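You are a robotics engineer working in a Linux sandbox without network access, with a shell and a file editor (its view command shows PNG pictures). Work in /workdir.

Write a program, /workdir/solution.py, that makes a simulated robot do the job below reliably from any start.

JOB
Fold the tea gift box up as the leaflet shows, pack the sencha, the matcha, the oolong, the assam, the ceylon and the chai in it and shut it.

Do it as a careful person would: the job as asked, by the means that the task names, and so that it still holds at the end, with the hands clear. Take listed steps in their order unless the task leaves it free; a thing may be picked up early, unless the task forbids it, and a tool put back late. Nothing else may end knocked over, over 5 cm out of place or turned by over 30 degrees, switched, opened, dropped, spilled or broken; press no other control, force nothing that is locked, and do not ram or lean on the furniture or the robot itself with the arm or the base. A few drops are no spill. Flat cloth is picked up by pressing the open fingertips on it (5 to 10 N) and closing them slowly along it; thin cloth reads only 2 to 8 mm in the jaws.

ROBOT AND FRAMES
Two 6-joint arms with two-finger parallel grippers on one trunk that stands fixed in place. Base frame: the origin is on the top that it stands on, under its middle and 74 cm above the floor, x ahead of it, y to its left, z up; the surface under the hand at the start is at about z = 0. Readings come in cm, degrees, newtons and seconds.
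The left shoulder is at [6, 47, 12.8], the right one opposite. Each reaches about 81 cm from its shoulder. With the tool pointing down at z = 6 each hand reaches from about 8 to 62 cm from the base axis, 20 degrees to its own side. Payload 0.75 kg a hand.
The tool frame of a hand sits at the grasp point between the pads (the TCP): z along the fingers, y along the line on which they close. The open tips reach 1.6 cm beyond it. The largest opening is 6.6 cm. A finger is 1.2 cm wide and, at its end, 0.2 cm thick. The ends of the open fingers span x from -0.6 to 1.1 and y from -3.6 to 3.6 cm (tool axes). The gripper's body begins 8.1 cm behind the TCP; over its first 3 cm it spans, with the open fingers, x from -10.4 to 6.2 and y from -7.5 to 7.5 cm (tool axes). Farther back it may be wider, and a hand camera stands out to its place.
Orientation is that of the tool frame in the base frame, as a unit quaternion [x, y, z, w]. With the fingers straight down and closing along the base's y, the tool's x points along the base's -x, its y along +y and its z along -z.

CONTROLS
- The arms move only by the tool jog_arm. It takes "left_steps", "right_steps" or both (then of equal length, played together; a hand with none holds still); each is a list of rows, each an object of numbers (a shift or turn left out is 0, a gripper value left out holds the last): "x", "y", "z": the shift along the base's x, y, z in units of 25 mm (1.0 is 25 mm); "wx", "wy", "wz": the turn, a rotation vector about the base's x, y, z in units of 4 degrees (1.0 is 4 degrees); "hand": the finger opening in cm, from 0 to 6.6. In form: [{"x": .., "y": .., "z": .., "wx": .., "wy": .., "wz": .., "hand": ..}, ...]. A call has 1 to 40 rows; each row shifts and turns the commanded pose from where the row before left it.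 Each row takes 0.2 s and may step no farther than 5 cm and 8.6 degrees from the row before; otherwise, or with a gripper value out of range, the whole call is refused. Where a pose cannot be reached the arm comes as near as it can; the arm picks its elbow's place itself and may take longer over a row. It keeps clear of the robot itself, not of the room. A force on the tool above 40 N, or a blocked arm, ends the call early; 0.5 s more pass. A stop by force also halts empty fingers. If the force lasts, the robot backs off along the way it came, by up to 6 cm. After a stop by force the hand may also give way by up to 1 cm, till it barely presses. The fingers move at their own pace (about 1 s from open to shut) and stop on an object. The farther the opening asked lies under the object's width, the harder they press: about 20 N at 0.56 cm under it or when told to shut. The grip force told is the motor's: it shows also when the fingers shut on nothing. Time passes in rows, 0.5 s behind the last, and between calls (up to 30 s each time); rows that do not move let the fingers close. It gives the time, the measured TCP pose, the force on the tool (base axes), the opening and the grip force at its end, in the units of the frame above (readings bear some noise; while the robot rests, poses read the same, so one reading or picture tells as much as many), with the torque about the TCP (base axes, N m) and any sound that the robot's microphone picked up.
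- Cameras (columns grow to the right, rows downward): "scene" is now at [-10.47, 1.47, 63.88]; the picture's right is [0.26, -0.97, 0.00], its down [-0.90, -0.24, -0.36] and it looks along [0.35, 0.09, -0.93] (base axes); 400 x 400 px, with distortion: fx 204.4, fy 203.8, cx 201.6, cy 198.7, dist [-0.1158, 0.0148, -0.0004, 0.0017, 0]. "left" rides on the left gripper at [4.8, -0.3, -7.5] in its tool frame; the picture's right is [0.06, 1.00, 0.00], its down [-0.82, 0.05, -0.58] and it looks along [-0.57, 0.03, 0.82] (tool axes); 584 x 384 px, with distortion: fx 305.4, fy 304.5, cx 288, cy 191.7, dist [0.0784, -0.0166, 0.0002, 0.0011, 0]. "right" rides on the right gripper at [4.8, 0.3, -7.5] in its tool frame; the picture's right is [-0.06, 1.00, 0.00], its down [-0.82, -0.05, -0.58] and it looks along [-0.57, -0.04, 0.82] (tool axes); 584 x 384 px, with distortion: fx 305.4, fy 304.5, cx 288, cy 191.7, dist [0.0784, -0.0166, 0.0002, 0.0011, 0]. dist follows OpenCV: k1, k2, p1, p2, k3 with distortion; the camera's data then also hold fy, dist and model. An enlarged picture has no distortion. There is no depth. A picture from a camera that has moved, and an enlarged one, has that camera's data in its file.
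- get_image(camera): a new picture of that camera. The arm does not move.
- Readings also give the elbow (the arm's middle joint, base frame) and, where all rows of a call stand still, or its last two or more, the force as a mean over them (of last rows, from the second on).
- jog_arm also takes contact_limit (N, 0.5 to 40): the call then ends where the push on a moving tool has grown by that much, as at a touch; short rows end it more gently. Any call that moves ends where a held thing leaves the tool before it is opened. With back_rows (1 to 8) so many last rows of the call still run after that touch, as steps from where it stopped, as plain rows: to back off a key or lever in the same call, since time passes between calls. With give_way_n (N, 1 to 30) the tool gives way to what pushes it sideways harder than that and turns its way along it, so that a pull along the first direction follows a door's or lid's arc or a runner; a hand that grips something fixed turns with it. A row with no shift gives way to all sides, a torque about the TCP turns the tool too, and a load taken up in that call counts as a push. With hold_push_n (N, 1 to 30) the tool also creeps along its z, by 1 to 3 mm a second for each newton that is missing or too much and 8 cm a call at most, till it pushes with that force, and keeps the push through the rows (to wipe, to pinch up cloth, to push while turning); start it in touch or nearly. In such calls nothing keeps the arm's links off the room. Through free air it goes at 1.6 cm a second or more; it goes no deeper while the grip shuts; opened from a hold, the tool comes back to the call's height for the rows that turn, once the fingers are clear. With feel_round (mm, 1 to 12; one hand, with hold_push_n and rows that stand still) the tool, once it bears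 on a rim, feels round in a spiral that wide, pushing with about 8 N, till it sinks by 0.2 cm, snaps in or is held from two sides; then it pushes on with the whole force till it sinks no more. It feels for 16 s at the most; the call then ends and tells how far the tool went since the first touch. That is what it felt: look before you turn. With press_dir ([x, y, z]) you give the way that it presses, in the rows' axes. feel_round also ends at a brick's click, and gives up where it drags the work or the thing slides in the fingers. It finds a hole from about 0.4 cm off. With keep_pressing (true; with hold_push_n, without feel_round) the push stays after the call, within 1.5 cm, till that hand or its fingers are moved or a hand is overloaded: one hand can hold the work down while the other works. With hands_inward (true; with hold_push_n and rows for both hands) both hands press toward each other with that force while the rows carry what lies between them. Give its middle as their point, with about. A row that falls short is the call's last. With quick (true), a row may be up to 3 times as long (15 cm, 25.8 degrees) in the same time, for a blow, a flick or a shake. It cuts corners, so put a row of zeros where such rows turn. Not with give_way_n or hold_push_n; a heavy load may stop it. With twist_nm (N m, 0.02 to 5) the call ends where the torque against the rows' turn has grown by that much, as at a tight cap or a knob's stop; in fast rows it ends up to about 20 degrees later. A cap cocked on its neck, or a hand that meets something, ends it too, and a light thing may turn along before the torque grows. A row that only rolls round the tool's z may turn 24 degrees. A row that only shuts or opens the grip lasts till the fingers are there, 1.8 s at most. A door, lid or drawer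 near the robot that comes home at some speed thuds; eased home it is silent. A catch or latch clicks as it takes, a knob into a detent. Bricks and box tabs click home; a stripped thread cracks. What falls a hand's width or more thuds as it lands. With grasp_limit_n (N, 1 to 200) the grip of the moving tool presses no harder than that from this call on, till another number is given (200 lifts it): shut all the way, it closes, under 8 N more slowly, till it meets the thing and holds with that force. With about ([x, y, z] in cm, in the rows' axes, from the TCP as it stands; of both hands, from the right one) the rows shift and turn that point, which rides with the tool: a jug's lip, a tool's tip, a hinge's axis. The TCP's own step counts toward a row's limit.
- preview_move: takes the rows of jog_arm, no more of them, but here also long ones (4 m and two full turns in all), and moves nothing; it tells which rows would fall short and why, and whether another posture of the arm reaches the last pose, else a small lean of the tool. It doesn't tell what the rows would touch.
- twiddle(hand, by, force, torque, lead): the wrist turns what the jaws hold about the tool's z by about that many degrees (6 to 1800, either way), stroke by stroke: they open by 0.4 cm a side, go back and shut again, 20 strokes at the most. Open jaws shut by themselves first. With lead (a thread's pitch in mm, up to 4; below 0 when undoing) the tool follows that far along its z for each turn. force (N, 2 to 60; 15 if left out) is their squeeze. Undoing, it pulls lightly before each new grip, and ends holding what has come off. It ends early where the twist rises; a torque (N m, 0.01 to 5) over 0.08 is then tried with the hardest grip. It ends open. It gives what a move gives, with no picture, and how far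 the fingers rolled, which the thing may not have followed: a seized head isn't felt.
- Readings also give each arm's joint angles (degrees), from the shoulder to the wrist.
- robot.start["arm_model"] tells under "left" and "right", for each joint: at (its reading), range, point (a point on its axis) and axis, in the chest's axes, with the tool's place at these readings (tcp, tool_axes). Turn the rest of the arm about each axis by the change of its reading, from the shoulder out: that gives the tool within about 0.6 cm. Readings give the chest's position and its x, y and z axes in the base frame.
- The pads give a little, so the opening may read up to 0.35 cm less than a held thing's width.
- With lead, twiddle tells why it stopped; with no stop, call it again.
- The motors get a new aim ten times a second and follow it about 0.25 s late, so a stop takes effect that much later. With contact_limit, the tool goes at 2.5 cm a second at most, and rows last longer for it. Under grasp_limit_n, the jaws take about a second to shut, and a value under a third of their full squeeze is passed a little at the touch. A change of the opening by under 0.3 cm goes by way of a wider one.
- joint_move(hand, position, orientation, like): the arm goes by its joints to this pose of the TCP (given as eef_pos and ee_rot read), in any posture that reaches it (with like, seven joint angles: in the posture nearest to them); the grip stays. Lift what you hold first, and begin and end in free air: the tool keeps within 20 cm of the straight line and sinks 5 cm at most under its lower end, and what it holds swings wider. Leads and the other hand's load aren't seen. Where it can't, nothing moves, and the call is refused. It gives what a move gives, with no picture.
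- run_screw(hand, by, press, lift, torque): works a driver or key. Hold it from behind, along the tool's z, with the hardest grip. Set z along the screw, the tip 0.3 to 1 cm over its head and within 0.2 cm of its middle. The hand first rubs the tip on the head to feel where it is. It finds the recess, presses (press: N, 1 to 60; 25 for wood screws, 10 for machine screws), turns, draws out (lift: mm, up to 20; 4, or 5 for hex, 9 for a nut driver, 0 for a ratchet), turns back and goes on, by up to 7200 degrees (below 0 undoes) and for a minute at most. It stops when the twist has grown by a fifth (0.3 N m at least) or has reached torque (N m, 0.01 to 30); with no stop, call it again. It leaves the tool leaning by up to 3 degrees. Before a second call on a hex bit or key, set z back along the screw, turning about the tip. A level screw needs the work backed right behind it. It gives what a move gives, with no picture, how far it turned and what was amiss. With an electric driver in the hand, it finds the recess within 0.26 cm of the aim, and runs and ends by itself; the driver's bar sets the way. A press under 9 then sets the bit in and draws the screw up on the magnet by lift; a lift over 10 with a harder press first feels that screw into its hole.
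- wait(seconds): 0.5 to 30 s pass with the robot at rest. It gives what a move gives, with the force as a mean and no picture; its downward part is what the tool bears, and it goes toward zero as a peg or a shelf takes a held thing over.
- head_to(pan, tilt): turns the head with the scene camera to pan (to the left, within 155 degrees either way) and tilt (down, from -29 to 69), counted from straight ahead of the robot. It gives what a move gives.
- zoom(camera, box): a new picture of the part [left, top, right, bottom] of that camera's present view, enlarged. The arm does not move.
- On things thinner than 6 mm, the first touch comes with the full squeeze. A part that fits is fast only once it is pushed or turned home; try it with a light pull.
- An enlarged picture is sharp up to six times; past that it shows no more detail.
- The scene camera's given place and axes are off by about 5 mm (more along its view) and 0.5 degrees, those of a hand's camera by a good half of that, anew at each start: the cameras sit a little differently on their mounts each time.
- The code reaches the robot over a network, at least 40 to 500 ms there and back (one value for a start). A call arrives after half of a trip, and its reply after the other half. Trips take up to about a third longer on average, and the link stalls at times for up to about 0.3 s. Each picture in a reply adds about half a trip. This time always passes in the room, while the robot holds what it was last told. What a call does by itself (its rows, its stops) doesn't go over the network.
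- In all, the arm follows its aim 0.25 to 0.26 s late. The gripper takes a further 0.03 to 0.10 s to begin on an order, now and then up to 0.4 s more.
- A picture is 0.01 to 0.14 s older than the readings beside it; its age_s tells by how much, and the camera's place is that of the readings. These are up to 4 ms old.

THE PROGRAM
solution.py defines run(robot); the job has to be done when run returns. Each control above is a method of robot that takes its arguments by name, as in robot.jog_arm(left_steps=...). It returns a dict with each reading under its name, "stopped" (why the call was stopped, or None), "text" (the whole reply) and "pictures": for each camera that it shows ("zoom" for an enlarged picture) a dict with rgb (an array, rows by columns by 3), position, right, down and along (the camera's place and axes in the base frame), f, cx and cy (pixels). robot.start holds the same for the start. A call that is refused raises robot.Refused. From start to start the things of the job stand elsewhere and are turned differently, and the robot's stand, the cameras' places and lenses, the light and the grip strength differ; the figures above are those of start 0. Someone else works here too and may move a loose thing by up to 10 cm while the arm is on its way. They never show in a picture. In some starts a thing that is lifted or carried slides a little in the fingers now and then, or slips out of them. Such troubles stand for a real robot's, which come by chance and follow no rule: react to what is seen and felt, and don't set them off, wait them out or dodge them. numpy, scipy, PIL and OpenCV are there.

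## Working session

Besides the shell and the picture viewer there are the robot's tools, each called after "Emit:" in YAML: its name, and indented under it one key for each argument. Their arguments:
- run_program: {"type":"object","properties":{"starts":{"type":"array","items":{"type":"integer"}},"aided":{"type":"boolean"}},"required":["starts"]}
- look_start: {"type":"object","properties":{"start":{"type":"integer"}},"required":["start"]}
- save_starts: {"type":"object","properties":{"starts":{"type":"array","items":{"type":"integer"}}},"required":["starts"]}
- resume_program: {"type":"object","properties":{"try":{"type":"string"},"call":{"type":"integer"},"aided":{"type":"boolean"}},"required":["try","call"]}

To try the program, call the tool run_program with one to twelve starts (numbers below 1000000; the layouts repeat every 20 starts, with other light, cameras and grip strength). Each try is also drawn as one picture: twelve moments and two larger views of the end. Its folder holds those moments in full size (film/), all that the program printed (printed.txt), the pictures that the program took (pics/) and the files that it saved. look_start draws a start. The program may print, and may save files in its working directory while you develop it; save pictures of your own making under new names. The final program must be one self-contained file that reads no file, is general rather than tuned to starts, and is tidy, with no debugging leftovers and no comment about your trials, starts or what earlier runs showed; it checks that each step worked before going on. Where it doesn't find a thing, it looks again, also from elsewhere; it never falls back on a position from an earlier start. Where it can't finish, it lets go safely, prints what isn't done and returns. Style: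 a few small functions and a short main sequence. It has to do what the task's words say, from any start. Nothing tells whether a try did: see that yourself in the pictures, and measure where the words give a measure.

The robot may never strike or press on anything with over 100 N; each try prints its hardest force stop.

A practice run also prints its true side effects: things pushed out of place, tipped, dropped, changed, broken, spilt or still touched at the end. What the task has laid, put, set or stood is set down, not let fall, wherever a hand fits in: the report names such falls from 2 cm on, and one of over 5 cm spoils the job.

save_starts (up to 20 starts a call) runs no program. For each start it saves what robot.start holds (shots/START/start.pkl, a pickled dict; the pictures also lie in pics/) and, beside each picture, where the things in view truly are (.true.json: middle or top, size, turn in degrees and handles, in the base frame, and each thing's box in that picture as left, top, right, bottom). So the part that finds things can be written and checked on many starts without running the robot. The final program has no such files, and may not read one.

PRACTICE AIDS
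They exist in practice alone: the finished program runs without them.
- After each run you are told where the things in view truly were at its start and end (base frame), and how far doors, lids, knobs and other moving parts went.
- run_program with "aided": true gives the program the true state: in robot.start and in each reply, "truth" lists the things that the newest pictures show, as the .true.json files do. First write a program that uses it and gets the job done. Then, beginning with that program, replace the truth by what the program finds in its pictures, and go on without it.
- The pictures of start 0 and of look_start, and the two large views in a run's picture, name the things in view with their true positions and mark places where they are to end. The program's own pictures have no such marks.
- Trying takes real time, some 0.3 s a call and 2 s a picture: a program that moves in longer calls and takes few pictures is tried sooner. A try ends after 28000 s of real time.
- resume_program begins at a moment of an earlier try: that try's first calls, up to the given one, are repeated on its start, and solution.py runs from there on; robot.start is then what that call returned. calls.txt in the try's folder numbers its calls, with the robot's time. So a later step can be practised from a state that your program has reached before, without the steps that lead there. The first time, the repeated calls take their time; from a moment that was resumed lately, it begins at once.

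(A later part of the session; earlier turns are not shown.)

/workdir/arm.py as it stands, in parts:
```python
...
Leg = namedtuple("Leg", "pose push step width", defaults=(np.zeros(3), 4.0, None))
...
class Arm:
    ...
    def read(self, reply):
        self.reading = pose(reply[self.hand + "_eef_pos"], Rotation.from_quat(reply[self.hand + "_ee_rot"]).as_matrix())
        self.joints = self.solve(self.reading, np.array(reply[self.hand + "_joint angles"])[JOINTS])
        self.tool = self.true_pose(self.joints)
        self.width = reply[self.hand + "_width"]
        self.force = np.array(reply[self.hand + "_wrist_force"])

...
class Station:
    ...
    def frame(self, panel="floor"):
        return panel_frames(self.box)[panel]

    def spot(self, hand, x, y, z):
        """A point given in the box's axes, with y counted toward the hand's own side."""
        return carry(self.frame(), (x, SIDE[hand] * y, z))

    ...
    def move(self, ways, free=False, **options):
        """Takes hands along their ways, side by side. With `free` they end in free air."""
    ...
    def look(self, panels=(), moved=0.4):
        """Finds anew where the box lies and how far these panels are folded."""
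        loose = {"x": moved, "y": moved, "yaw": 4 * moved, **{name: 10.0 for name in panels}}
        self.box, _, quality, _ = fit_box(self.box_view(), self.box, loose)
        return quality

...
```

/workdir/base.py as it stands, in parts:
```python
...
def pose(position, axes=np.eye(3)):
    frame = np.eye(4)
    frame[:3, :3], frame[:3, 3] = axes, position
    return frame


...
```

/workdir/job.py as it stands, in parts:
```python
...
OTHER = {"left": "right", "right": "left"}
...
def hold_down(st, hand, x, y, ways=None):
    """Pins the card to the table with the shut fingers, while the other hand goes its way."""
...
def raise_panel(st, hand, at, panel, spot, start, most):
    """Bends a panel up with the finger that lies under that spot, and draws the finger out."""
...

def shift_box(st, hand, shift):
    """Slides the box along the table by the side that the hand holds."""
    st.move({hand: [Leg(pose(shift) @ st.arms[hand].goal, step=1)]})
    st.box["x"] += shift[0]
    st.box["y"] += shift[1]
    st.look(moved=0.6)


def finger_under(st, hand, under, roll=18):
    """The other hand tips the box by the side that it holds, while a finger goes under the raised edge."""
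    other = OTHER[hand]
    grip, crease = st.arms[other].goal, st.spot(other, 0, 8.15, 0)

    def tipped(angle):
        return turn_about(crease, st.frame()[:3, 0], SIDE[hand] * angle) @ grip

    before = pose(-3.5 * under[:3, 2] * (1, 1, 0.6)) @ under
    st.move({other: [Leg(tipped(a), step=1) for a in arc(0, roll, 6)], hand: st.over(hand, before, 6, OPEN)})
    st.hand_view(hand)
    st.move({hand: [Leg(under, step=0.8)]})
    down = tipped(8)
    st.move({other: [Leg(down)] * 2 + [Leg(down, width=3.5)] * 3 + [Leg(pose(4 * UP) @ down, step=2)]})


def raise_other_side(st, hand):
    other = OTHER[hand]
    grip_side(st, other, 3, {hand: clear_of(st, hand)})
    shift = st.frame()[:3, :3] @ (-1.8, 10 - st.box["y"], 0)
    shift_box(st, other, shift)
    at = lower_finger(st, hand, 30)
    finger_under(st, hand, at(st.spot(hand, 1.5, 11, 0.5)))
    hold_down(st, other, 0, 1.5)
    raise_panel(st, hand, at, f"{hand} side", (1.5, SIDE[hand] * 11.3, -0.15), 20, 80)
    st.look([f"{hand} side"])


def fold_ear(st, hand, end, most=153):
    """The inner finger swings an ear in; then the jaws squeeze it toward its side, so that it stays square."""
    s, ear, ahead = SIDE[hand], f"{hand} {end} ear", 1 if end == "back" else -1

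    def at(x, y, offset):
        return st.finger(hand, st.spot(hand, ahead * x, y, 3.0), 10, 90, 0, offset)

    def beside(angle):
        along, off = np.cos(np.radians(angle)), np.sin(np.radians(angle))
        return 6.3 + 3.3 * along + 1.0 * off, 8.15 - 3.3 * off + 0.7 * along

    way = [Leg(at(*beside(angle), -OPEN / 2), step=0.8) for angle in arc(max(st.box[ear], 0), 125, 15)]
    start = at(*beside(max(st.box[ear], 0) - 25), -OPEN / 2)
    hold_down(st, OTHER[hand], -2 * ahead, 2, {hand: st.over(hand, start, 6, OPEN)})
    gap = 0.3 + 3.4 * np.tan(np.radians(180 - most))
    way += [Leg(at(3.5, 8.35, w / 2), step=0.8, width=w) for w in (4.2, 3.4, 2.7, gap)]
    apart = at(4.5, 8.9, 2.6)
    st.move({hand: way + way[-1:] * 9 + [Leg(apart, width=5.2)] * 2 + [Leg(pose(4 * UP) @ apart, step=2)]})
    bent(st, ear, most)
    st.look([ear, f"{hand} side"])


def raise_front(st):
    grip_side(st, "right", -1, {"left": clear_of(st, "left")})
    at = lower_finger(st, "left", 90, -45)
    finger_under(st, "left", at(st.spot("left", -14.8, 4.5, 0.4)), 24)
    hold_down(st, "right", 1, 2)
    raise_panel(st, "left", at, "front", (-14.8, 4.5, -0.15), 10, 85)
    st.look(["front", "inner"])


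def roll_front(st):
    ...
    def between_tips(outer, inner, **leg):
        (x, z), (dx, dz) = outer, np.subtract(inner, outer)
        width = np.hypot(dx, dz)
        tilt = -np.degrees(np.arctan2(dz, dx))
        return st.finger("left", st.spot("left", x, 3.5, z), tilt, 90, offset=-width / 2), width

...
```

```bash
cd /workdir && cat vis.py find.py dbg.py mk.sh
```

```text
# ---------------------------------------------------------------- the box

CARD = 0.3


def mirrored(half):
    """The whole outline of a panel from its left half."""
    return half + [(x, -y) for x, y in half[::-1]]


def box_panels():
    """name: (parent, point on the crease, its axis, outline in the flat blank).

    Box axes: x toward the lid, y to the left. The outline's closing edge is the crease."""
    fore, aft = (0, 1, 0), (0, -1, 0)
    panels = {
        "floor": (None, (0, 0), fore, mirrored([(-6.65, 8.15), (6.65, 8.15)])),
        "front": ("floor", (-6.65, 0), fore, mirrored([(-6.65, 8.15), (-11.15, 8.15)])),
        "rim": ("front", (-11.15, 0), fore, mirrored([(-11.15, 7.75), (-11.8, 7.75)])),
        "inner": ("rim", (-11.8, 0), fore, mirrored(
            [(-11.8, 7.75), (-15.95, 7.45), (-15.95, 6.15), (-16.25, 5.95), (-16.25, 2.8), (-15.95, 2.6)])),
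        "back": ("floor", (6.65, 0), aft, mirrored([(6.65, 8.07), (11.15, 8.07)])),
        "lid": ("back", (11.15, 0), aft, mirrored([(11.15, 7.7), (23.4, 7.7)])),
        "flap": ("lid", (23.4, 0), aft, mirrored([(23.4, 7.1), (27.0, 6.0)])),
    }
    pairs = {
        "side": ("floor", (0, 8.15), None, [(-6.3, 8.15), (-6.3, 12.5), (6.3, 12.5), (6.3, 8.15)]),
        "front ear": ("side", (-6.3, 0), fore,
                      [(-6.3, 8.35), (-12.05, 8.35), (-12.05, 11.3), (-10.1, 12.35), (-6.3, 12.35)]),
        "back ear": ("side", (6.3, 0), aft, [(6.3, 8.35), (11.45, 8.35), (11.45, 11.35), (9.6, 12.35), (6.3, 12.35)]),
        "wing": ("lid", (0, 7.7), None, [(11.65, 7.7), (11.9, 8.45), (12.4, 9.2), (13.3, 10.0), (14.45, 10.7),
                                         (15.75, 11.3), (21.25, 11.3), (22.6, 7.7)]),
    }
    for hand, s in SIDE.items():
        for name, (parent, (x, y), axis, outline) in pairs.items():
            parent = f"{hand} side" if parent == "side" else parent
            panels[f"{hand} {name}"] = (parent, (x, s * y), axis or (s, 0, 0), [(u, s * v) for u, v in outline])
    return panels


PANELS = box_panels()
NAMES = list(PANELS)
SLOTS = [[(-6.13, s * 2.6), (-6.13, s * 6.2), (-5.68, s * 6.2), (-5.68, s * 2.6)] for s in (1, -1)]


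def panel_frames(state):
    """Where each panel is: 4x4 maps from the flat blank to the table."""
    frames = {}
    for name, (parent, point, axis, _) in PANELS.items():
        if parent is None:
            frames[name] = pose([state["x"], state["y"], 0], turn(UP, state["yaw"]))
        else:
            frames[name] = frames[parent] @ turn_about([*point, CARD / 2], axis, state[name])
    return frames


def inside(outline, xy):
    """Which of the points lie in the polygon."""
    a = np.array(outline, float)
    b = np.roll(a, -1, 0)
    x, y = xy[:, :1], xy[:, 1:2]
    cross = a[:, 0] + (y - a[:, 1]) * (b[:, 0] - a[:, 0]) / (b[:, 1] - a[:, 1] + 1e-12)
    return (((a[:, 1] > y) != (b[:, 1] > y)) & (x < cross)).sum(1) % 2 == 1


def cut_edges(gap=0.35):
    """Points along the cut edges of the blank: their panel, place and outward direction."""
    found = []
    rings = [(name, PANELS[name][3]) for name in NAMES] + [("floor", slot) for slot in SLOTS]
    for name, ring in rings:
        for a, b in zip(np.array(ring), np.roll(ring, -1, 0)):
            count = max(1, int(np.linalg.norm(b - a) / gap))
            found += [(NAMES.index(name), a + (b - a) * (k + 0.5) / count, s * unit([b[1] - a[1], a[0] - b[0]]))
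                      for k in range(count) for s in (1, -1)]
    panel, point, out = map(np.array, zip(*found))

    def on_card(xy):
        return np.any([inside(PANELS[n][3], xy) for n in NAMES], 0) & ~np.any([inside(s, xy) for s in SLOTS], 0)

    keep = on_card(point - 0.05 * out) & ~on_card(point + 0.05 * out)
    return panel[keep], point[keep], out[keep]


EDGE_PANEL, EDGE_POINT, EDGE_OUT = cut_edges()

# ---------------------------------------------------------------- seeing


class View:
    """A picture with its camera; `place` maps the camera's axes to the table."""

    def __init__(self, picture, shift=np.eye(4)):
        self.rgb = picture["rgb"]
        axes = Rotation.from_matrix(np.column_stack([picture[k] for k in ("right", "down", "along")])).as_matrix()
        self.place = shift @ pose(picture["position"], axes)
        self.lens = np.array([[picture["f"], 0, picture["cx"]], [0, picture.get("fy", picture["f"]), picture["cy"]],
                              [0, 0, 1]], float)
        self.dist = np.array(picture.get("dist", np.zeros(5)), float)
        grey = cv2.GaussianBlur(self.rgb.astype(np.float32) @ np.float32([0.2, 0.35, 0.45]), (0, 0), 0.7)
        self.light = grey / np.percentile(grey, 95)
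        dark = cv2.morphologyEx((self.light < 0.2).astype(np.uint8), cv2.MORPH_OPEN, np.ones((9, 9), np.uint8))
        self.clear = cv2.erode(1 - dark, np.ones((7, 7), np.uint8), borderValue=0).astype(np.float32)

    def pixels(self, points, place=None):
        p = carry(np.linalg.inv(self.place if place is None else place), points)
        xy = np.clip(p[..., :2] / np.maximum(p[..., 2:], 0.1), -1.6, 1.6)
        x, y, r2 = xy[..., 0], xy[..., 1], (xy ** 2).sum(-1)
        k1, k2, p1, p2, k3 = self.dist
        scale = 1 + r2 * (k1 + r2 * (k2 + r2 * k3))
        bent = np.stack([x * scale + 2 * p1 * x * y + p2 * (r2 + 2 * x * x),
                         y * scale + p1 * (r2 + 2 * y * y) + 2 * p2 * x * y], -1)
        return bent * np.diag(self.lens)[:2] + self.lens[:2, 2]

    def on_plane(self, pixels, height):
        xy = cv2.undistortPoints(np.array(pixels, float).reshape(-1, 1, 2), self.lens, self.dist)[:, 0]
        rays = np.column_stack([xy, np.ones(len(xy))]) @ self.place[:3, :3].T
        return self.place[:3, 3] + rays * (height - self.place[2, 3]) / rays[:, 2:]


def sample(image, pixels):
    return map_coordinates(image, [pixels[..., 1], pixels[..., 0]], order=1, cval=0.0)


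def visible_edges(state, eye):
    """The cut edges that the box doesn't hide from the eye: their numbers, and which face shows."""
    frames = panel_frames(state)
    stack = np.array([frames[n] for n in NAMES])
    eyes = np.array([carry(np.linalg.inv(f), eye) for f in stack])
    level = np.where(eyes[EDGE_PANEL, 2] > CARD / 2, CARD, 0.0)
    flat = np.column_stack([EDGE_POINT, level])
    points = np.einsum("nij,nj->ni", stack[EDGE_PANEL, :3, :3], flat) + stack[EDGE_PANEL, :3, 3]
    seen = np.abs(eyes[EDGE_PANEL, 2] - level) > 0.08 * np.linalg.norm(points - eye, axis=1)
    seen &= (EDGE_PANEL != NAMES.index("flap")) | (EDGE_POINT[:, 0] < 25.5) | (points[:, 2] > 2)  # under the leaflet
    for k, name in enumerate(NAMES):
        local = carry(np.linalg.inv(stack[k]), points)
        for face in (0, CARD):
            share = (face - local[:, 2]) / (eyes[k, 2] - local[:, 2] + 1e-9)
            hit = local + share[:, None] * (eyes[k] - local)
            seen &= ~((share > 0.004) & (share < 1) & (EDGE_PANEL != k) & inside(PANELS[name][3], hit))
    return np.flatnonzero(seen), level[seen]


def edge_pixels(view, state, place, which, level):
    """Where these edge points show in the view, and the outward direction there."""
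    frames = panel_frames(state)
    stack = np.array([frames[n] for n in NAMES])[EDGE_PANEL[which]]
    along = EDGE_OUT[which] @ [[0, 1], [-1, 0]]
    flat = np.stack([np.column_stack([EDGE_POINT[which] + 0.1 * d, level]) for d in (0, along, EDGE_OUT[which])])
    at, on, out = view.pixels(np.einsum("nij,knj->kni", stack[:, :3, :3], flat) + stack[:, :3, 3], place)
    normal = (on - at) @ [[0, 1], [-1, 0]]
    normal /= np.linalg.norm(normal, axis=1, keepdims=True) + 1e-9
    return at, normal * np.sign(((out - at) * normal).sum(1, keepdims=True))


def edge_strength(view, at, normal, reach):
    """How sharply the picture turns darker outward, pixel by pixel along each normal."""
    steps = np.arange(-reach - 1, reach + 2)
    path = at[:, None] + steps[None, :, None] * normal[:, None]
    light, clear = sample(view.light, path), sample(view.clear, path)
    drop = (light[:, :-2] - light[:, 2:]) / (light[:, :-2] + light[:, 2:] + 0.25)
    return drop * (clear[:, 1:-1] > 0.99), clear[:, reach + 1] > 0.99


def fit_box(view, state, loose, spread=None, pivot=None):
    """Lays the box's cut edges on the picture.

    `loose` tells how far each named value of the state may be off, `spread` (6x6) how far the camera may be
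    shifted and turned (cm, degrees) about `pivot`. Gives the state, the camera's correction, the share of the
    edges that were found, and the values' covariance."""
    keys = list(loose)
    pivot = view.place[:3, 3] if pivot is None else pivot
    root = block_diag(np.linalg.cholesky(np.eye(6) * 1e-8 if spread is None else spread), *loose.values())

    def unpack(z):
        v = root @ z
        return {**state, **{k: state[k] + d for k, d in zip(keys, v[6:])}}, nudge(v[:6], pivot)

    def linearised(z):
        now, shift = unpack(z)
        edges = visible_edges(now, (shift @ view.place)[:3, 3])
        at, normal = edge_pixels(view, now, shift @ view.place, *edges)
        half = np.array(view.light.shape[::-1]) / 2
        near = (np.abs(at - half) < half + 60).all(1)
        slopes = []
        for step in np.eye(len(z)) * 0.01:
            now, shift = unpack(z + step)
            slopes.append(((edge_pixels(view, now, shift @ view.place, *edges)[0] - at) * normal).sum(1) / 0.01)
        return at[near], normal[near], np.array(slopes).T[near]

    def search(z, scale):
        at, normal, slopes = linearised(z)
        reach = int(np.clip(2.5 * scale * np.percentile(np.linalg.norm(slopes, axis=1), 80), 4, 60))
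        drop = np.clip(edge_strength(view, at, normal, reach)[0], 0, 0.12)
        drop = gaussian_filter1d(maximum_filter1d(drop, 1 + 2 * (reach // 12), axis=1), 0.7 + reach / 20, axis=1)
        tries = np.random.default_rng(0).normal(size=(4000, len(z))) * scale
        offsets = np.clip(np.rint(tries @ slopes.T).astype(int), -reach, reach) + reach
        score = drop[np.arange(len(at)), offsets].sum(1) - 0.05 * ((z + tries) ** 2).sum(1)
        return z + tries[np.argsort(-score)[:4]]

    def polish(z):
        for reach in (12, 8, 5, 3, 3):
            at, normal, slopes = linearised(z)
            drop, clear = edge_strength(view, at, normal, reach)
            steps = np.arange(-reach, reach + 1)
            best = np.clip((np.minimum(drop, 0.1 + 0.2 * drop) * (1 - 0.4 * np.abs(steps) / reach)).argmax(1), 1, 2 * reach - 1)
            a, b, c = (drop[np.arange(len(at)), best + k] for k in (-1, 0, 1))
            off = steps[best] + np.clip((a - c) / (2 * (a - 2 * b + c) - 1e-9), -1, 1)
            move = np.zeros(len(z))
            for _ in range(6):
                weight = (b > 0.025) / (1 + ((off - slopes @ move) / max(0.8, reach / 4)) ** 2) ** 2 / 4
                info = slopes.T @ (slopes * weight[:, None]) + np.eye(len(z))
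                move = np.linalg.solve(info, slopes.T @ (weight * off) - z)
            z = z + move
        found = (b > 0.025) & (np.abs(off - slopes @ move) < 1.2)
        return found.sum() - 0.3 * (clear & ~found).sum() - z @ z / 2, z, found.sum(), clear.sum(), info

    zero = np.zeros(len(root))
    starts = [zero] + [search(z, 0.3)[0] for z in search(zero, 1.0)]
    _, z, found, shown, info = max(map(polish, starts), key=lambda result: result[0])
    return (*unpack(z), (int(found), int(shown)), root @ np.linalg.inv(info) @ root.T)


def find_blank(view):
    """Roughly where the flat blank lies: its outline is slid and turned over a plan of the table."""
    cell, span = 0.5, 60
    grid = np.stack(np.meshgrid(np.arange(-30, 80, cell), np.arange(-60, 60, cell), [CARD], indexing="ij"), -1)[:, :, 0]
    plan = sample(np.clip(view.light, 0.4, 1.1), view.pixels(grid)).astype(np.float32)
    rises = np.gradient(cv2.GaussianBlur(plan, (0, 0), 1.2))
    best = []
    for yaw in range(-45, 46, 3):
        axes = turn(UP, yaw)[:2, :2]
        rows, columns = (np.rint(EDGE_POINT @ axes.T / cell).astype(int) + span).T
        score = 0
        for rise, out in zip(rises, (EDGE_OUT @ axes.T).T):
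            outline = np.zeros((2 * span + 1, 2 * span + 1), np.float32)
            np.add.at(outline, (rows, columns), -out)
            score = score + cv2.filter2D(np.clip(rise, -0.04, 0.04), -1, outline, borderType=cv2.BORDER_CONSTANT)
        best.append((score.max(), yaw, *grid[np.unravel_index(score.argmax(), score.shape)][:2]))
    _, yaw, x, y = max(best)
    return {"x": x, "y": y, "yaw": yaw}

def draw(view,state,shift=np.eye(4),col=(255,0,0),im=None,k=1):
    if im is None: im=cv2.resize((255*(view.rgb/255.)**.7).astype(np.uint8),None,fx=k,fy=k,interpolation=cv2.INTER_CUBIC)
    place=shift@view.place
    at,n=edge_pixels(view,state,place,*visible_edges(state,place[:3,3]))
    for p in at: cv2.circle(im,tuple(np.rint((p+.5)*k-.5).astype(int)),1 if k>1 else 0,col,-1)
    return im
def true_state(truth,state=None):
    s=dict(state or {n:0. for n in NAMES[1:]})
    M={'front wall':'front','wall top':'rim','inner wall':'inner','back wall':'back','lid flap':'flap','left lid wing':'left wing','right lid wing':'right wing'}
    for t in truth or []:
        if t['name']=='tea gift box': s.update(x=t['centre'][0],y=t['centre'][1],yaw=t['yaw']+90)
        elif 'now' in t: n=t['name'][13:]; s[M.get(n,n)]=t['now']
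    return s
import pickle
np.set_printoptions(precision=2,suppress=True,linewidth=200)
def fm(v,n=2): return ','.join(f'{x:.{n}f}' for x in v)
def log(*a):
    with open('log.txt','a') as f: print(*a,file=f)
SHORT={'left side':'LS','right side':'RS','left front ear':'LFE','right front ear':'RFE','left back ear':'LBE','right back ear':'RBE','left wing':'LW','right wing':'RW'}
def brief(s,old=None): return ' '.join(f'{SHORT.get(k,k)}={v:.1f}' if k in('x','y') else f'{SHORT.get(k,k)}={v:.0f}' for k,v in s.items() if abs(v-(old or {}).get(k,0))>(.12 if k in('x','y') else 1.4 if k!='yaw' else .6))
class Spy:
    """wraps robot: counts calls, keeps truth"""
    def __init__(s,robot): s.robot=robot; s.start=robot.start; s.n=0; s.Refused=robot.Refused; s.true=true_state(robot.start.get('truth')); s.last=robot.start; s.seen={}; s.told={}; s.views=[]; s.things={}
    def __getattr__(s,name):
        def call(**kw):
            s.n+=1; r=getattr(s.robot,name)(**kw); s.last=r
            s.true=true_state(r.get('truth'),s.true); s.seen={k:v for k,v in true_state(r.get('truth'),{'_':0}).items() if k!='_'}
            s.things.update({t['name']:t for t in r.get('truth') or []})
            extra=[l for l in r['text'].split('\n') if l and not l.startswith(('time_s','left','right','chest','head','stopped','stops so','taken')) and 'times; it has' not in l]
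            if r.get('stopped'): log('  STOP',r['stopped'][:150])
            if extra and name not in('zoom',): log('  ',str(extra)[:200])
            return r
        return call
    def news(s):
        t=brief(s.seen,s.told); 
        for k in s.seen:
            if brief({k:s.seen[k]},s.told): s.told[k]=s.seen[k]
        return t
def trace(st,label='',hands=('left','right')):
    F=np.linalg.inv(st.frame()) if 'x' in st.box else np.eye(4); out=[]
    for h in hands:
        a=st.arms[h]; out.append(f"{h[0]} {fm(carry(F,a.tip()),1)} e {fm(F[:3,:3]@(a.tip()-carry(a.goal,TIP)),1)} F {fm(F[:3,:3]@a.force,0)}"+(f" w{a.width:.1f}" if .05<a.width<6.5 else ''))
    log(f"#{st.robot.n} {st.robot.last.get('time_s',0):.0f}s {label}",' | '.join(out),'|',st.robot.news())
SNAPS={}
def snap(st):
    SNAPS[st.robot.n]=pickle.dumps(({k:v for k,v in st.__dict__.items() if k not in('robot','arms','overview') and not callable(v)},{h:a.__dict__ for h,a in st.arms.items()},st.robot.true,{k:v for k,v in st.overview.__dict__.items() if k in('place','lens','dist')}))
TRUST=True
def begin(robot):
    robot=Spy(robot)
    if STATE is None:
        st=Station(robot)
    else:
        import base64
        d,arms,true,ov=pickle.loads(base64.b64decode(STATE[1])); robot.n=STATE[0]; robot.true=true
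        st=Station.__new__(Station); st.__dict__.update(d); st.robot=robot; st.arms={}
        st.overview=View.__new__(View); st.overview.__dict__.update(ov,light=np.zeros((400,400)))
        for h,a in arms.items(): st.arms[h]=Arm.__new__(Arm); st.arms[h].__dict__.update(a)
    mv,cal,look,sv,hv=st.move,st.calibrate,st.look,st.scene_view,st.hand_view
    def move(ways,*a,**k):
        try: return mv(ways,*a,**k)
        finally: trace(st,'',list(ways)); snap(st)
    def calibrate(h):
        r=cal(h); log(f'#{robot.n} cal {h}',r[0],'shift',fm(r[1],1),'stray',fm(r[2],1)); snap(st); return r
    def truth():
        t=dict(robot.true)
        if hasattr(st,'offset'):
            for k,d in st.offset.items(): t[k]+=d
        return t
    def keep(v,kind):
        if robot.true.get('x') and not hasattr(st,'offset') and not np.allclose(st.scene_shift,np.eye(4)): st.offset={k:st.box[k]-robot.true[k] for k in('x','y','yaw')}
        robot.views.append(dict(n=robot.n,kind=kind,rgb=v.rgb,place=v.place,lens=v.lens,dist=v.dist,box=dict(st.box),true=truth(),seen=list(robot.seen),things=dict(robot.things),tools={h:(a.tool,a.width) for h,a in st.arms.items()})); return v
    def look2(*a,**k):
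        r=look(*a,**k); t=truth()
        if 'x' in t:
            log(f'#{robot.n} look',r,robot.news(),'| off',brief({k:st.box[k]-t[k] for k in robot.seen}),'| unseen',brief({k:st.box[k] for k in (a[0] if a else ()) if k not in robot.seen}))
            if TRUST: st.box.update({k:t[k] for k in robot.seen})
        else: log(f'#{robot.n} look',r,brief(st.box))
        snap(st); return r
    st.move,st.calibrate,st.look=move,calibrate,look2
    st.scene_view=lambda p:keep(sv(p),'scene'); st.hand_view=lambda h:keep(hv(h),h)
    return st
def run(robot):
    st=begin(robot)
    try: main(st)
    except Failure as e: log('FAILURE',e)
    finally: pickle.dump(SNAPS,open('snaps.pkl','wb')); pickle.dump(st.robot.views,open('views.pkl','wb'))
STATE=None
#!/bin/bash
# mk.sh [-r RUN CALL] 'python statements for main(st)' : build a dev solution.py (optionally with a resumed state)
cd /workdir
if [ "$1" = "-r" ]; then R=$2; C=$3; shift 3; fi
cat base.py vis.py find.py arm.py job.py dbg.py > solution.py
if [ -f "$1" ]; then cat "$1" >> solution.py; else printf 'def main(st):\n    %s\n' "$1" >> solution.py; fi
if [ -n "$R" ]; then python3 - <<PY >> solution.py
import pickle,base64,glob
d=pickle.load(open(glob.glob('/workdir/runs/$R*/snaps.pkl')[0],'rb'))
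print('STATE=',repr(($C,base64.b64encode(d[$C]).decode())))
PY
fi
python3 -m py_compile solution.py
```

```bash
cd /workdir && cat fake.py mont.py
```

```text
"""kinematic stand-in for the robot with clearance checks: fake.py START... (uses solution.py)"""
import pickle,numpy as np,sys,os,json,inspect
from scipy.spatial.transform import Rotation
from scipy.spatial import cKDTree
class Refused(Exception): pass
def blk(x,y,z,n=(3,3,3)): return np.stack(np.meshgrid(*[np.linspace(*r,k) for r,k in zip((x,y,z),n)]),-1).reshape(-1,3)
def cloud(w):
    P=[]
    for s in (1,-1):
        for t in np.linspace(0,1,8):
            z=1.56-7.2*t; P.append(blk((-.1-2.3*t,.88+1.2*t),(w/2+.7*t,w/2+.2+3.05*t),(z,z),(2,2,1))*[1,s,1])
        P.append(blk((-1.5,2),(w/2+.7,w/2+4.2),(-6.5,-8.1),(2,2,2))*[1,s,1])
    P+=[blk((-2.5,3.2),(-5.2,5.2),(-8.1,-11),(3,6,2)),blk((-10.4,-3),(-2.2,2.2),(-8.1,-12.5),(4,3,3)),blk((3,6.2),(-2,2),(-7.5,-10),(2,3,2)),blk((-2.8,2.8),(-2.8,2.8),(-12,-21),(2,2,5))]
    return np.vstack(P)
class Fake:
    Refused=Refused
    def __init__(s,S,n=1):
        s.S=S; s.start=pickle.load(open(f'/workdir/shots/{n}/start.pkl','rb')); T=json.load(open(f'/workdir/shots/{n}/pics/000_scene.true.json'))['things']
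        s.box=S.true_state(T); s.tins={t['name']:np.array(t['centre']) for t in T if t['name'] in('sencha','matcha','oolong','assam','ceylon','chai')}
        s.F0=np.linalg.inv(S.panel_frames(s.box)['floor'])
        s.r=dict(s.start); s.arms={h:S.Arm(h,s.start) for h in S.SIDE}; s.t=0; s.trail=[]; s.warn={}; s.all={}
    def note(s,k,v,lim):
        if v<lim: s.warn[k]=min(v,s.warn.get(k,1e9))
    def set(s,h,T):
        a=s.arms[h]; q=a.solve(T,a.joints); A=a.chain(q)[0]; e=s.S.between(A,T)
        s.note(h+' UNREACHED',-np.abs(e).max(),-.1); s.note(h+' jump',-np.abs(q-a.joints).max(),-22)
        s.note(h+' q5',q[4],18); s.note(h+' limit',np.minimum(q-a.range[:,0],a.range[:,1]-q).min(),8)
        a.aim=T; a.joints=q; s.r[h+'_eef_pos']=list(A[:3,3]); s.r[h+'_ee_rot']=list(Rotation.from_matrix(A[:3,:3]).as_quat()); s.r[h+'_joint angles']=list(np.insert(q,2,0))
    def check(s,goals):
        C={}
        for h in s.arms:
            T=goals[h]; w=s.r[h+'_width']; L=cloud(w); C[h]=P=s.S.carry(T,L)
            s.note(h+' table',P[(L[:,2]<-1)&(P[:,0]>-3),2].min(initial=9),.6)
            for k,c in s.tins.items(): s.note(h+' '+k,np.maximum(np.linalg.norm(P[:,:2]-c[:2],axis=1)-1.9,P[:,2]-1.9).min(),.2)
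            B=s.S.carry(s.F0,P); m=(np.abs(B[:,1])<21)&(B[:,2]<27); s.note(h+' leaflet',((26.5-B[m,0])*.81+B[m,2]*.59).min(initial=9),1.5)
            t=np.clip(P[:,2]/60,0,1); s.note(h+' pole',(np.hypot(P[:,0]+14*t,P[:,1])-np.where(P[:,2]<3,4.5,2.5)).min(),1.5)
        s.note('hands',cKDTree(C['left']).query(C['right'])[0].min(),2.)
    def reply(s):
        s.r['time_s']=round(s.t,1)
        if s.warn:
            fr=[f for f in inspect.stack() if f.filename.endswith('solution.py') and f.function not in('move','call','<lambda>','settle')]
            key='<'.join(f'{f.function}:{f.lineno}' for f in fr[:2] if f.function not in('main','run'))
            print(' ',key,' '.join(f'{k} {v:.1f};' for k,v in s.warn.items())); s.warn={}
        return dict(s.r)
    def jog_arm(s,left_steps=None,right_steps=None,**k):
        n=len(left_steps or right_steps); assert n<=40
        for i in range(n):
            for h,rows in (('left',left_steps),('right',right_steps)):
                if not rows: continue
                row=rows[i]; assert len(rows)==n
                v=np.array([row.get(k,0) for k in ('x','y','z','wx','wy','wz')])*[2.5,2.5,2.5,4,4,4]
                assert np.linalg.norm(v[:3])<=5 and np.linalg.norm(v[3:])<=8.6
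                a=s.arms[h]; s.set(h,s.S.nudge(v,a.aim[:3,3])@a.aim)
                if 'hand' in row: s.r[h+'_width']=row['hand']
            s.check({h:a.aim for h,a in s.arms.items()})
        s.t+=.2*n+.8
        return s.reply()
    def joint_move(s,hand,position,orientation,**k):
        s.arms[hand].joints=s.arms[hand].solve(s.S.pose(position,Rotation.from_quat(orientation).as_matrix()),s.arms[hand].joints)
        s.set(hand,s.S.pose(position,Rotation.from_quat(orientation).as_matrix())); s.t+=2; return s.reply()
    def zoom(s,**k): s.t+=1.2; return s.reply()|{'pictures':{'zoom':s.start['pictures']['scene']}}
    def get_image(s,**k): s.t+=1.2; return s.reply()
    def __getattr__(s,n): return lambda **k: s.reply()
if __name__=='__main__':
    sys.path.insert(0,'/workdir'); import solution as S
    os.makedirs('/tmp/f',exist_ok=True); os.chdir('/tmp/f')
    S.fit_box=lambda view,state,loose,spread=None,pivot=None:(state,np.eye(4),(200,200),np.eye(6+len(loose))*1e-3)
    S.STIFFNESS=S.STIFFNESS*1e4; S.LAG=S.LAG*0; init=S.Arm.__init__
    def init2(a,*x): init(a,*x); a.sag=a.sag*0
    S.Arm.__init__=init2; S.STATE=None; S.FAKE=True
    for n in sys.argv[1:] or [1]:
        open('log.txt','w'); print('start',n); f=Fake(S,int(n)); S.find_blank=lambda v:{k:f.box[k] for k in('x','y','yaw')}; S.fake=f; S.run(f); print('time %.0f'%f.t, [l for l in open('log.txt') if 'FAIL' in l])
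import sys,cv2,glob,numpy as np
# usage: mont.py RUN cols height name... (numbers or globs)
run=sorted(glob.glob(f'/workdir/runs/{int(sys.argv[1]):03d}_*' if sys.argv[1].isdigit() else '/workdir/runs/'+sys.argv[1]+'*'))[0]
cols=int(sys.argv[2]); H=int(sys.argv[3]); fs=[]
for a in sys.argv[4:]:
    if a.isdigit(): fs+=sorted(glob.glob(f'{run}/pics/{int(a):03d}_*.png'))
    else: fs+=sorted(glob.glob(f'{run}/{a}'))
ims=[]
for f in fs:
    im=cv2.imread(f); im=cv2.resize(im,None,fx=H/im.shape[0],fy=H/im.shape[0],interpolation=cv2.INTER_CUBIC if H>im.shape[0] else cv2.INTER_AREA)
    im=(255*(im/255.)**0.7).astype(np.uint8)
    cv2.putText(im,f.split('/')[-1][:-4],(4,16),0,0.55,(0,255,255),1); ims.append(im)
rows=[np.hstack(ims[i:i+cols]) for i in range(0,len(ims),cols)]
W=max(r.shape[1] for r in rows)
cv2.imwrite('/tmp/m0.png',np.vstack([np.pad(r,((0,0),(0,W-r.shape[1]),(0,0))) for r in rows]))
print(len(ims),'pics')
```

```bash
cd /workdir && tail -5 solution.py && python3 fake.py 1 4 17 0 && ls start0/pics shots/1/pics
```

```text
    except Failure as e: log('FAILURE',e)
    finally: pickle.dump(SNAPS,open('snaps.pkl','wb')); pickle.dump(st.robot.views,open('views.pkl','wb'))
STATE=None
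def main(st):
    get_ready(st); lift_ear(st,"left"); wedge_under_side(st,"left"); crease_side(st,"left"); raise_other_side(st,"right"); crease_side(st,"right"); fold_ear(st,"right","front"); fold_ear(st,"left","front"); raise_front(st); roll_front(st)
start 1
  fold_ear:728 hands 1.9;
  hold_down:589<fold_ear:724 hands 0.9;
  fold_ear:728 hands 1.9;
  finger_under:692<raise_front:736 left pole 0.3;
  finger_under:694<raise_front:736 left pole 0.2;
  finger_under:696<raise_front:736 left pole 0.2;
  hold_down:589<raise_front:737 left pole 0.2;
  hold_down:592<raise_front:737 left pole 0.2;
  raise_panel:632<raise_front:738 left pole 0.1;
  roll_front:760 left pole -0.7;
  roll_front:761 left pole -0.9;
  roll_front:767 left pole 0.2;
  roll_front:767 left pole 1.1;
  roll_front:767 hands 1.7;
  roll_front:767 hands 1.6;
  roll_front:767 hands 1.3;
  roll_front:768 hands 1.3;
  roll_front:770 hands 1.3;
time 185 []
start 4
  hold_down:589<fold_ear:724 right pole 0.5;
  hold_down:592<fold_ear:724 right pole 0.5;
  fold_ear:728 right pole -0.4; hands 1.9;
  hold_down:589<fold_ear:724 hands 0.9;
  fold_ear:728 hands 1.9;
  roll_front:767 hands 1.7;
  roll_front:767 hands 1.6;
  roll_front:767 hands 1.3;
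  roll_front:768 hands 1.3;
  roll_front:770 hands 1.3;
time 185 []
start 17
  get_ready:575 right jump -32.7;
  fold_ear:728 hands 1.9;
  hold_down:589<fold_ear:724 hands 0.9;
  fold_ear:728 hands 1.9;
  finger_under:692<raise_front:736 left pole -0.4;
  finger_under:694<raise_front:736 left pole -0.5;
  finger_under:696<raise_front:736 left pole -0.5;
  hold_down:589<raise_front:737 left pole -0.5;
  hold_down:592<raise_front:737 left pole -0.5;
  raise_panel:632<raise_front:738 left pole -0.7;
  roll_front:760 left pole -1.4;
  roll_front:761 left pole -1.6;
  roll_front:767 left pole -0.2;
  roll_front:767 left pole 0.8;
  roll_front:767 hands 1.7;
  roll_front:767 hands 1.6;
  roll_front:767 hands 1.3;
  roll_front:768 hands 1.3;
  roll_front:770 hands 1.3;
time 185 []
start 0
  fold_ear:728 right pole 1.0; hands 1.9;
  hold_down:589<fold_ear:724 hands 0.9;
  fold_ear:728 hands 1.9;
  roll_front:760 left pole 1.4;
  roll_front:761 left pole 0.9;
  roll_front:767 left pole 1.1;
  roll_front:767 hands 1.7;
  roll_front:767 hands 1.6;
  roll_front:767 hands 1.3;
  roll_front:768 hands 1.3;
  roll_front:770 hands 1.3;
time 185 []
shots/1/pics:
000_left.json
000_left.png
000_left.true.json
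000_right.json
000_right.png
000_right.true.json
000_scene.json
000_scene.png
000_scene.true.json

start0/pics:
000_left.json
000_left.png
000_right.json
000_right.png
000_scene.json
000_scene.png
```

View /workdir/start0/pics/000_scene.png

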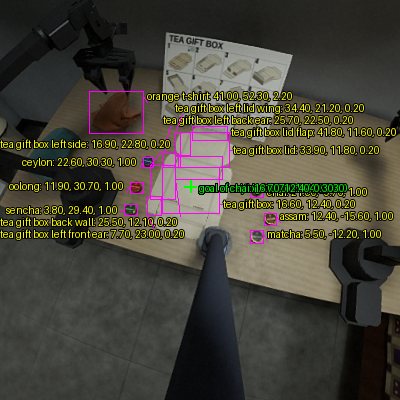

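```bash
cd /workdir && python3 - <<'E'
s=open('job.py').read()
old=s[s.index('def shift_box'):s.index('def finger_under')]
new='''def shift_box(st, hand, back, y, yaw):
    """Slides the box back from the leaflet and then across and round, by the side that the hand holds."""
    held = np.linalg.inv(st.frame()) @ st.arms[hand].goal
    drawn = st.frame() @ pose((-back, 0, 0))
    st.box.update(x=drawn[0, 3], y=y, yaw=yaw)
    st.move({hand: [Leg(frame @ held, step=1) for frame in (drawn, st.frame())]})
    st.look(moved=0.7)


'''
s=s.replace(old,new)
s=s.replace('''    shift = st.frame()[:3, :3] @ (-1.8, 10 - st.box["y"], 0)
    shift_box(st, other, shift)
''','''    shift_box(st, other, 2, 11, -2)
''')
s=s.replace("hold_down(st, OTHER[hand], -2 * ahead, 2, {","hold_down(st, OTHER[hand], -2.5 * ahead, 3, {")
s=s.replace('''st.spot("left", -14.8, 4.5, 0.4)), 24)
    hold_down(st, "right", 1, 2)
    raise_panel(st, "left", at, "front", (-14.8, 4.5, -0.15), 10, 85)''','''st.spot("left", -14.8, 5, 0.4)), 24)
    hold_down(st, "right", 2, 3)
    raise_panel(st, "left", at, "front", (-14.8, 5, -0.15), 10, 85)''')
s=s.replace('st.spot("left", x, 3.5, z), tilt','st.spot("left", x, 4.4, z), tilt')
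open('job.py','w').write(s)
E
./mk.sh 'get_ready(st); lift_ear(st,"left"); wedge_under_side(st,"left"); crease_side(st,"left"); raise_other_side(st,"right"); crease_side(st,"right"); fold_ear(st,"right","front"); fold_ear(st,"left","front"); raise_front(st); roll_front(st)'; python3 fake.py 1 4 17 0
```

```text
start 1
  fold_ear:728 right pole 0.9;
time 185 []
start 4
  fold_ear:728 right pole 1.3;
time 186 []
start 17
  get_ready:575 right jump -32.7;
  fold_ear:728 right pole 1.2;
time 185 []
start 0
  fold_ear:728 right pole 0.8;
time 185 []
```

Emit:
run_program:
  starts: [1,4,17]
  aided: true

```text
start 1: the program ran to its end; ended at 122 s after 49 calls; force stops 1, the hardest at 40 N; side effects: tea box right side is still touched; picture: runs/040_start1/film.png
truly, at the start (base frame, cm): tea gift box middle [16.7, 9.0, 0.2], turned -87.0 degrees; sencha middle [6.4, 29.3, 1.0], turned -135.0 degrees; tea gift box inside top [16.9, 9.0, 0.3], turned -87.0 degrees; matcha middle [4.8, -11.7, 1.0], turned -106.0 degrees; oolong middle [15.0, 28.7, 1.0], turned -110.0 degrees; assam middle [11.3, -13.6, 1.0], turned -99.0 degrees; ceylon middle [24.8, 28.7, 1.0], turned -88.0 degrees; chai middle [21.3, -14.9, 1.0], turned -101.0 degrees; orange t-shirt middle [41.0, 52.3, 2.2], its own corners (two of the hem, then the upper outer ends) [[38.7, 57.3, 0.3], [41.6, 51.9, 0.2], [34.8, 49.1, 0.1], [52.5, 56.7, 0.2]], the middle of its top edge [44.5, 47.8, 0.2], 22% lying open; tea gift box left lid wing middle [33.8, 19.3, 0.2], turned to 0.0 degrees (shut 90.0, open 0.0); tea gift box left back ear middle [25.0, 19.9, 0.2], turned to 0.0 degrees (shut 90.0, open 0.0); tea gift box left side middle [16.1, 19.4, 0.2], turned to -0.0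 degrees (shut 90.0, open 0.0); tea gift box lid middle [34.0, 9.9, 0.2], turned to 0.0 degrees (shut 90.0, open 0.0); box leaflet middle [52.8, 10.9, 13.4], turned -87.0 degrees; tea gift box lid flap middle [41.9, 10.4, 0.2], turned to -0.1 degrees (shut 90.0, open 0.0); tea gift box back wall middle [25.6, 9.5, 0.2], turned to 0.0 degrees (shut 90.0, open 0.0)
truly, at the end (base frame, cm): tea gift box middle [14.0, 12.2, 0.2], turned -92.0 degrees; sencha middle [6.4, 29.3, 1.0], turned -135.0 degrees; tea gift box inside top [14.1, 12.2, 0.3], turned -92.0 degrees; matcha middle [4.8, -11.7, 1.0], turned -106.0 degrees; oolong middle [15.0, 28.7, 1.0], turned -110.0 degrees; assam middle [11.3, -13.6, 1.0], turned -99.0 degrees; ceylon middle [24.8, 28.7, 1.0], turned -88.0 degrees; chai middle [21.3, -14.9, 1.0], turned -101.0 degrees; tea gift box right side middle [13.6, 1.8, 0.2], turned to -0.0 degrees (shut 90.0, open 0.0); tea gift box right front ear middle [4.4, 2.2, 0.2], turned to 1.3 degrees (shut 90.0, open 0.0); tea gift box left side middle [14.3, 21.2, 2.2], turned to 67.4 degrees (shut 90.0, open 0.0); tea gift box right back ear middle [22.4, 1.5, 0.2], turned to 1.1 degrees (shut 90.0, open 0.0); tea gift box left back ear middle [23.2, 21.0, 2.2], turned to -1.7 degrees (shut 90.0, open 0.0); tea gift box back wall middle [22.9, 11.9, 0.2], turned to 0.0 degrees (shut 90.0, open 0.0); tea gift box front wall middle [5.0, 12.5, 0.2], turned to 0.3 degrees (shut 90.0, open 0.0); tea gift box wall top middle [2.4, 12.6, 0.2], turned to 0.9 degrees (shut 90.0, open 0.0)
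truly, parts that move: tea gift box left lid wing turns from 90 (shut) to 0 (open) degrees: 0 at the start, 0 to 0.5 on the way, 0.5 at the end; tea gift box left back ear turns from 90 (shut) to 0 (open) degrees: 0 at the start, -10.6 to 34.7 on the way, -1.7 at the end; tea gift box left side turns from 90 (shut) to 0 (open) degrees: -0 at the start, -0 to 139 on the way, 67.4 at the end; tea gift box lid turns from 90 (shut) to 0 (open) degrees: 0 at the start, -0.2 to 0 on the way, 0 at the end; tea gift box lid flap turns from 90 (shut) to 0 (open) degrees: -0.1 at the start, -0.1 to -0.1 on the way, -0.1 at the end; tea gift box back wall turns from 90 (shut) to 0 (open) degrees: 0 at the start, -0.8 to 0.9 on the way, 0 at the end; tea gift box right side turns from 90 (shut) to 0 (open) degrees: -0 at the start, -0.1 to 1.2 on the way, -0 at the end; tea gift box left front ear turns from 90 (shut) to 0 (open) degrees: -0 at the start, -9.5 to -0 on the way, -1 at the end

start 4: the program ran to its end; ended at 53 s after 25 calls; force stops 1, the hardest at 40 N; side effects: tea box left side is still touched; picture: runs/040_start4/film.png
truly, at the start (base frame, cm): tea gift box middle [17.0, 12.6, 0.2], turned -99.0 degrees; sencha middle [3.3, 30.6, 1.0], turned -120.0 degrees; tea gift box inside top [17.2, 12.6, 0.3], turned -99.0 degrees; matcha middle [4.3, -11.2, 1.0], turned -93.0 degrees; oolong middle [14.0, 30.2, 1.0], turned -107.0 degrees; assam middle [11.0, -11.3, 1.0], turned -81.0 degrees; ceylon middle [22.3, 29.3, 1.0], turned -107.0 degrees; chai middle [19.3, -9.5, 1.0], turned -67.0 degrees; orange t-shirt middle [41.0, 52.3, 2.2], its own corners (two of the hem, then the upper outer ends) [[38.7, 57.3, 0.3], [41.6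, 51.9, 0.2], [34.8, 49.1, 0.1], [52.5, 56.7, 0.2]], the middle of its top edge [44.5, 47.8, 0.2], 22% lying open; tea gift box left lid wing middle [35.9, 19.1, 0.2], turned to 0.0 degrees (shut 90.0, open 0.0); tea gift box left back ear middle [27.4, 21.5, 0.2], turned to 0.0 degrees (shut 90.0, open 0.0); tea gift box left side middle [18.7, 22.9, 0.2], turned to -0.0 degrees (shut 90.0, open 0.0); box leaflet middle [52.7, 6.8, 13.4], turned -99.0 degrees; tea gift box lid middle [34.1, 9.8, 0.2], turned to 0.0 degrees (shut 90.0, open 0.0); tea gift box back wall middle [25.8, 11.2, 0.2], turned to 0.0 degrees (shut 90.0, open 0.0); tea gift box lid flap middle [42.0, 8.6, 0.2], turned to -0.1 degrees (shut 90.0, open 0.0)
truly, at the end (base frame, cm): tea gift box middle [16.5, 11.9, 0.2], turned -96.0 degrees; sencha middle [3.3, 30.6, 1.0], turned -120.0 degrees; tea gift box inside top [16.7, 11.9, 0.3], turned -96.0 degrees; matcha middle [4.3, -11.2, 1.0], turned -93.0 degrees; oolong middle [14.0, 30.2, 1.0], turned -107.0 degrees; assam middle [11.0, -11.3, 1.0], turned -81.0 degrees; ceylon middle [22.3, 29.3, 1.0], turned -107.0 degrees; chai middle [19.3, -9.5, 1.0], turned -67.0 degrees; tea gift box left side middle [17.3, 18.8, 2.0], turned to 123.5 degrees (shut 90.0, open 0.0); tea gift box left back ear middle [26.1, 17.8, 2.0], turned to -0.0 degrees (shut 90.0, open 0.0); tea gift box right side middle [15.3, 1.5, 0.2], turned to 0.3 degrees (shut 90.0, open 0.0); tea gift box back wall middle [25.4, 10.9, 0.2], turned to 0.8 degrees (shut 90.0, open 0.0); tea gift box front wall middle [7.6, 12.9, 0.2], turned to 0.9 degrees (shut 90.0, open 0.0); tea gift box left front ear middle [8.1, 19.8, 2.1], turned to -1.1 degrees (shut 90.0, open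 0.0); tea gift box right back ear middle [24.1, 0.6, 0.2], turned to 0.4 degrees (shut 90.0, open 0.0); tea gift box wall top middle [5.0, 13.2, 0.2], turned to 1.1 degrees (shut 90.0, open 0.0)
truly, parts that move: tea gift box left lid wing turns from 90 (shut) to 0 (open) degrees: 0 at the start, 0 to 0 on the way, -0 at the end; tea gift box left back ear turns from 90 (shut) to 0 (open) degrees: 0 at the start, -0.1 to 37.1 on the way, -0 at the end; tea gift box left side turns from 90 (shut) to 0 (open) degrees: -0 at the start, -0 to 123.9 on the way, 123.5 at the end; tea gift box lid turns from 90 (shut) to 0 (open) degrees: 0 at the start, -0.2 to 0 on the way, -0.2 at the end; tea gift box back wall turns from 90 (shut) to 0 (open) degrees: 0 at the start, 0 to 0.8 on the way, 0.8 at the end; tea gift box lid flap turns from 90 (shut) to 0 (open) degrees: -0.1 at the start, -0.1 to -0.1 on the way, -0.1 at the end; tea gift box right side turns from 90 (shut) to 0 (open) degrees: -0 at the start, -0 to 0.3 on the way, 0.3 at the end; tea gift box right front ear turns from 90 (shut) to 0 (open) degrees: -0 at the start, -0 to -0 on the way, -0 at the end

start 17: the program ran to its end; ended at 80 s after 39 calls; force stops 1, the hardest at 40 N; side effects: tea box is still touched; picture: runs/040_start17/film.png
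truly, at the start (base frame, cm): tea gift box middle [17.0, 3.1, 0.2], turned -85.0 degrees; sencha middle [6.6, 30.2, 1.0], turned -122.0 degrees; tea gift box inside top [17.2, 3.2, 0.3], turned -85.0 degrees; matcha middle [3.5, -13.8, 1.0], turned -93.0 degrees; oolong middle [15.3, 30.8, 1.0], turned -103.0 degrees; assam middle [10.5, -14.8, 1.0], turned -95.0 degrees; ceylon middle [22.1, 26.4, 1.0], turned -85.0 degrees; chai middle [19.9, -14.0, 1.0], turned -94.0 degrees; tea gift box right lid wing middle [35.3, -4.8, 0.2], turned to 0.0 degrees (shut 90.0, open 0.0); tea gift box lid middle [34.3, 4.6, 0.2], turned to 0.0 degrees (shut 90.0, open 0.0); tea gift box right back ear middle [26.7, -6.5, 0.2], turned to 0.0 degrees (shut 90.0, open 0.0); box leaflet middle [53.1, 6.1, 13.4], turned -85.0 degrees; tea gift box lid flap middle [42.2, 5.2, 0.2], turned to -0.1 degrees (shut 90.0, open 0.0); tea gift box back wall middle [25.9, 3.9, 0.2], turned to 0.0 degrees (shut 90.0, open 0.0); tea gift box left lid wing middle [33.8, 13.9, 0.2], turned to 0.0 degrees (shut 90.0, open 0.0); tea gift box right side middle [17.9, -7.2, 0.2], turned to -0.0 degrees (shut 90.0, open 0.0)
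truly, at the end (base frame, cm): tea gift box middle [14.8, 11.4, 0.2], turned -93.0 degrees; sencha middle [6.6, 30.2, 1.0], turned -122.0 degrees; tea gift box inside top [15.0, 11.4, 0.3], turned -93.0 degrees; matcha middle [3.5, -13.8, 1.0], turned -93.0 degrees; oolong middle [15.3, 30.8, 1.0], turned -103.0 degrees; assam middle [10.5, -14.8, 1.0], turned -95.0 degrees; ceylon middle [22.1, 26.4, 1.0], turned -85.0 degrees; chai middle [19.9, -14.0, 1.0], turned -94.0 degrees; tea gift box right side middle [14.3, 1.0, 0.2], turned to 0.1 degrees (shut 90.0, open 0.0); tea gift box left side middle [15.2, 20.4, 2.3], turned to 69.3 degrees (shut 90.0, open 0.0); tea gift box back wall middle [23.7, 11.0, 0.2], turned to 0.0 degrees (shut 90.0, open 0.0); tea gift box right back ear middle [23.2, 0.6, 0.2], turned to 1.1 degrees (shut 90.0, open 0.0); tea gift box front wall middle [5.9, 11.9, 0.2], turned to 0.4 degrees (shut 90.0, open 0.0); tea gift box left back ear middle [24.1, 20.0, 2.2], turned to -2.0 degrees (shut 90.0, open 0.0); tea gift box right front ear middle [5.1, 1.5, 0.2], turned to 1.1 degrees (shut 90.0, open 0.0); tea gift box left front ear middle [6.1, 21.1, 2.1], turned to -6.5 degrees (shut 90.0, open 0.0)
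truly, parts that move: tea gift box right lid wing turns from 90 (shut) to 0 (open) degrees: 0 at the start, 0 to 0 on the way, 0 at the end; tea gift box lid turns from 90 (shut) to 0 (open) degrees: 0 at the start, -0.2 to 0 on the way, -0.2 at the end; tea gift box right back ear turns from 90 (shut) to 0 (open) degrees: 0 at the start, 0 to 1.1 on the way, 1.1 at the end; tea gift box lid flap turns from 90 (shut) to 0 (open) degrees: -0.1 at the start, -0.1 to -0.1 on the way, -0.1 at the end; tea gift box back wall turns from 90 (shut) to 0 (open) degrees: 0 at the start, -0.4 to 0.7 on the way, 0 at the end; tea gift box left lid wing turns from 90 (shut) to 0 (open) degrees: 0 at the start, 0 to 0.4 on the way, 0.4 at the end; tea gift box right side turns from 90 (shut) to 0 (open) degrees: -0 at the start, -0.1 to 0.3 on the way, 0.1 at the end; tea gift box left side turns from 90 (shut) to 0 (open) degrees: -0 at the start, -0 to 144 on the way, 69.3 at the end
```

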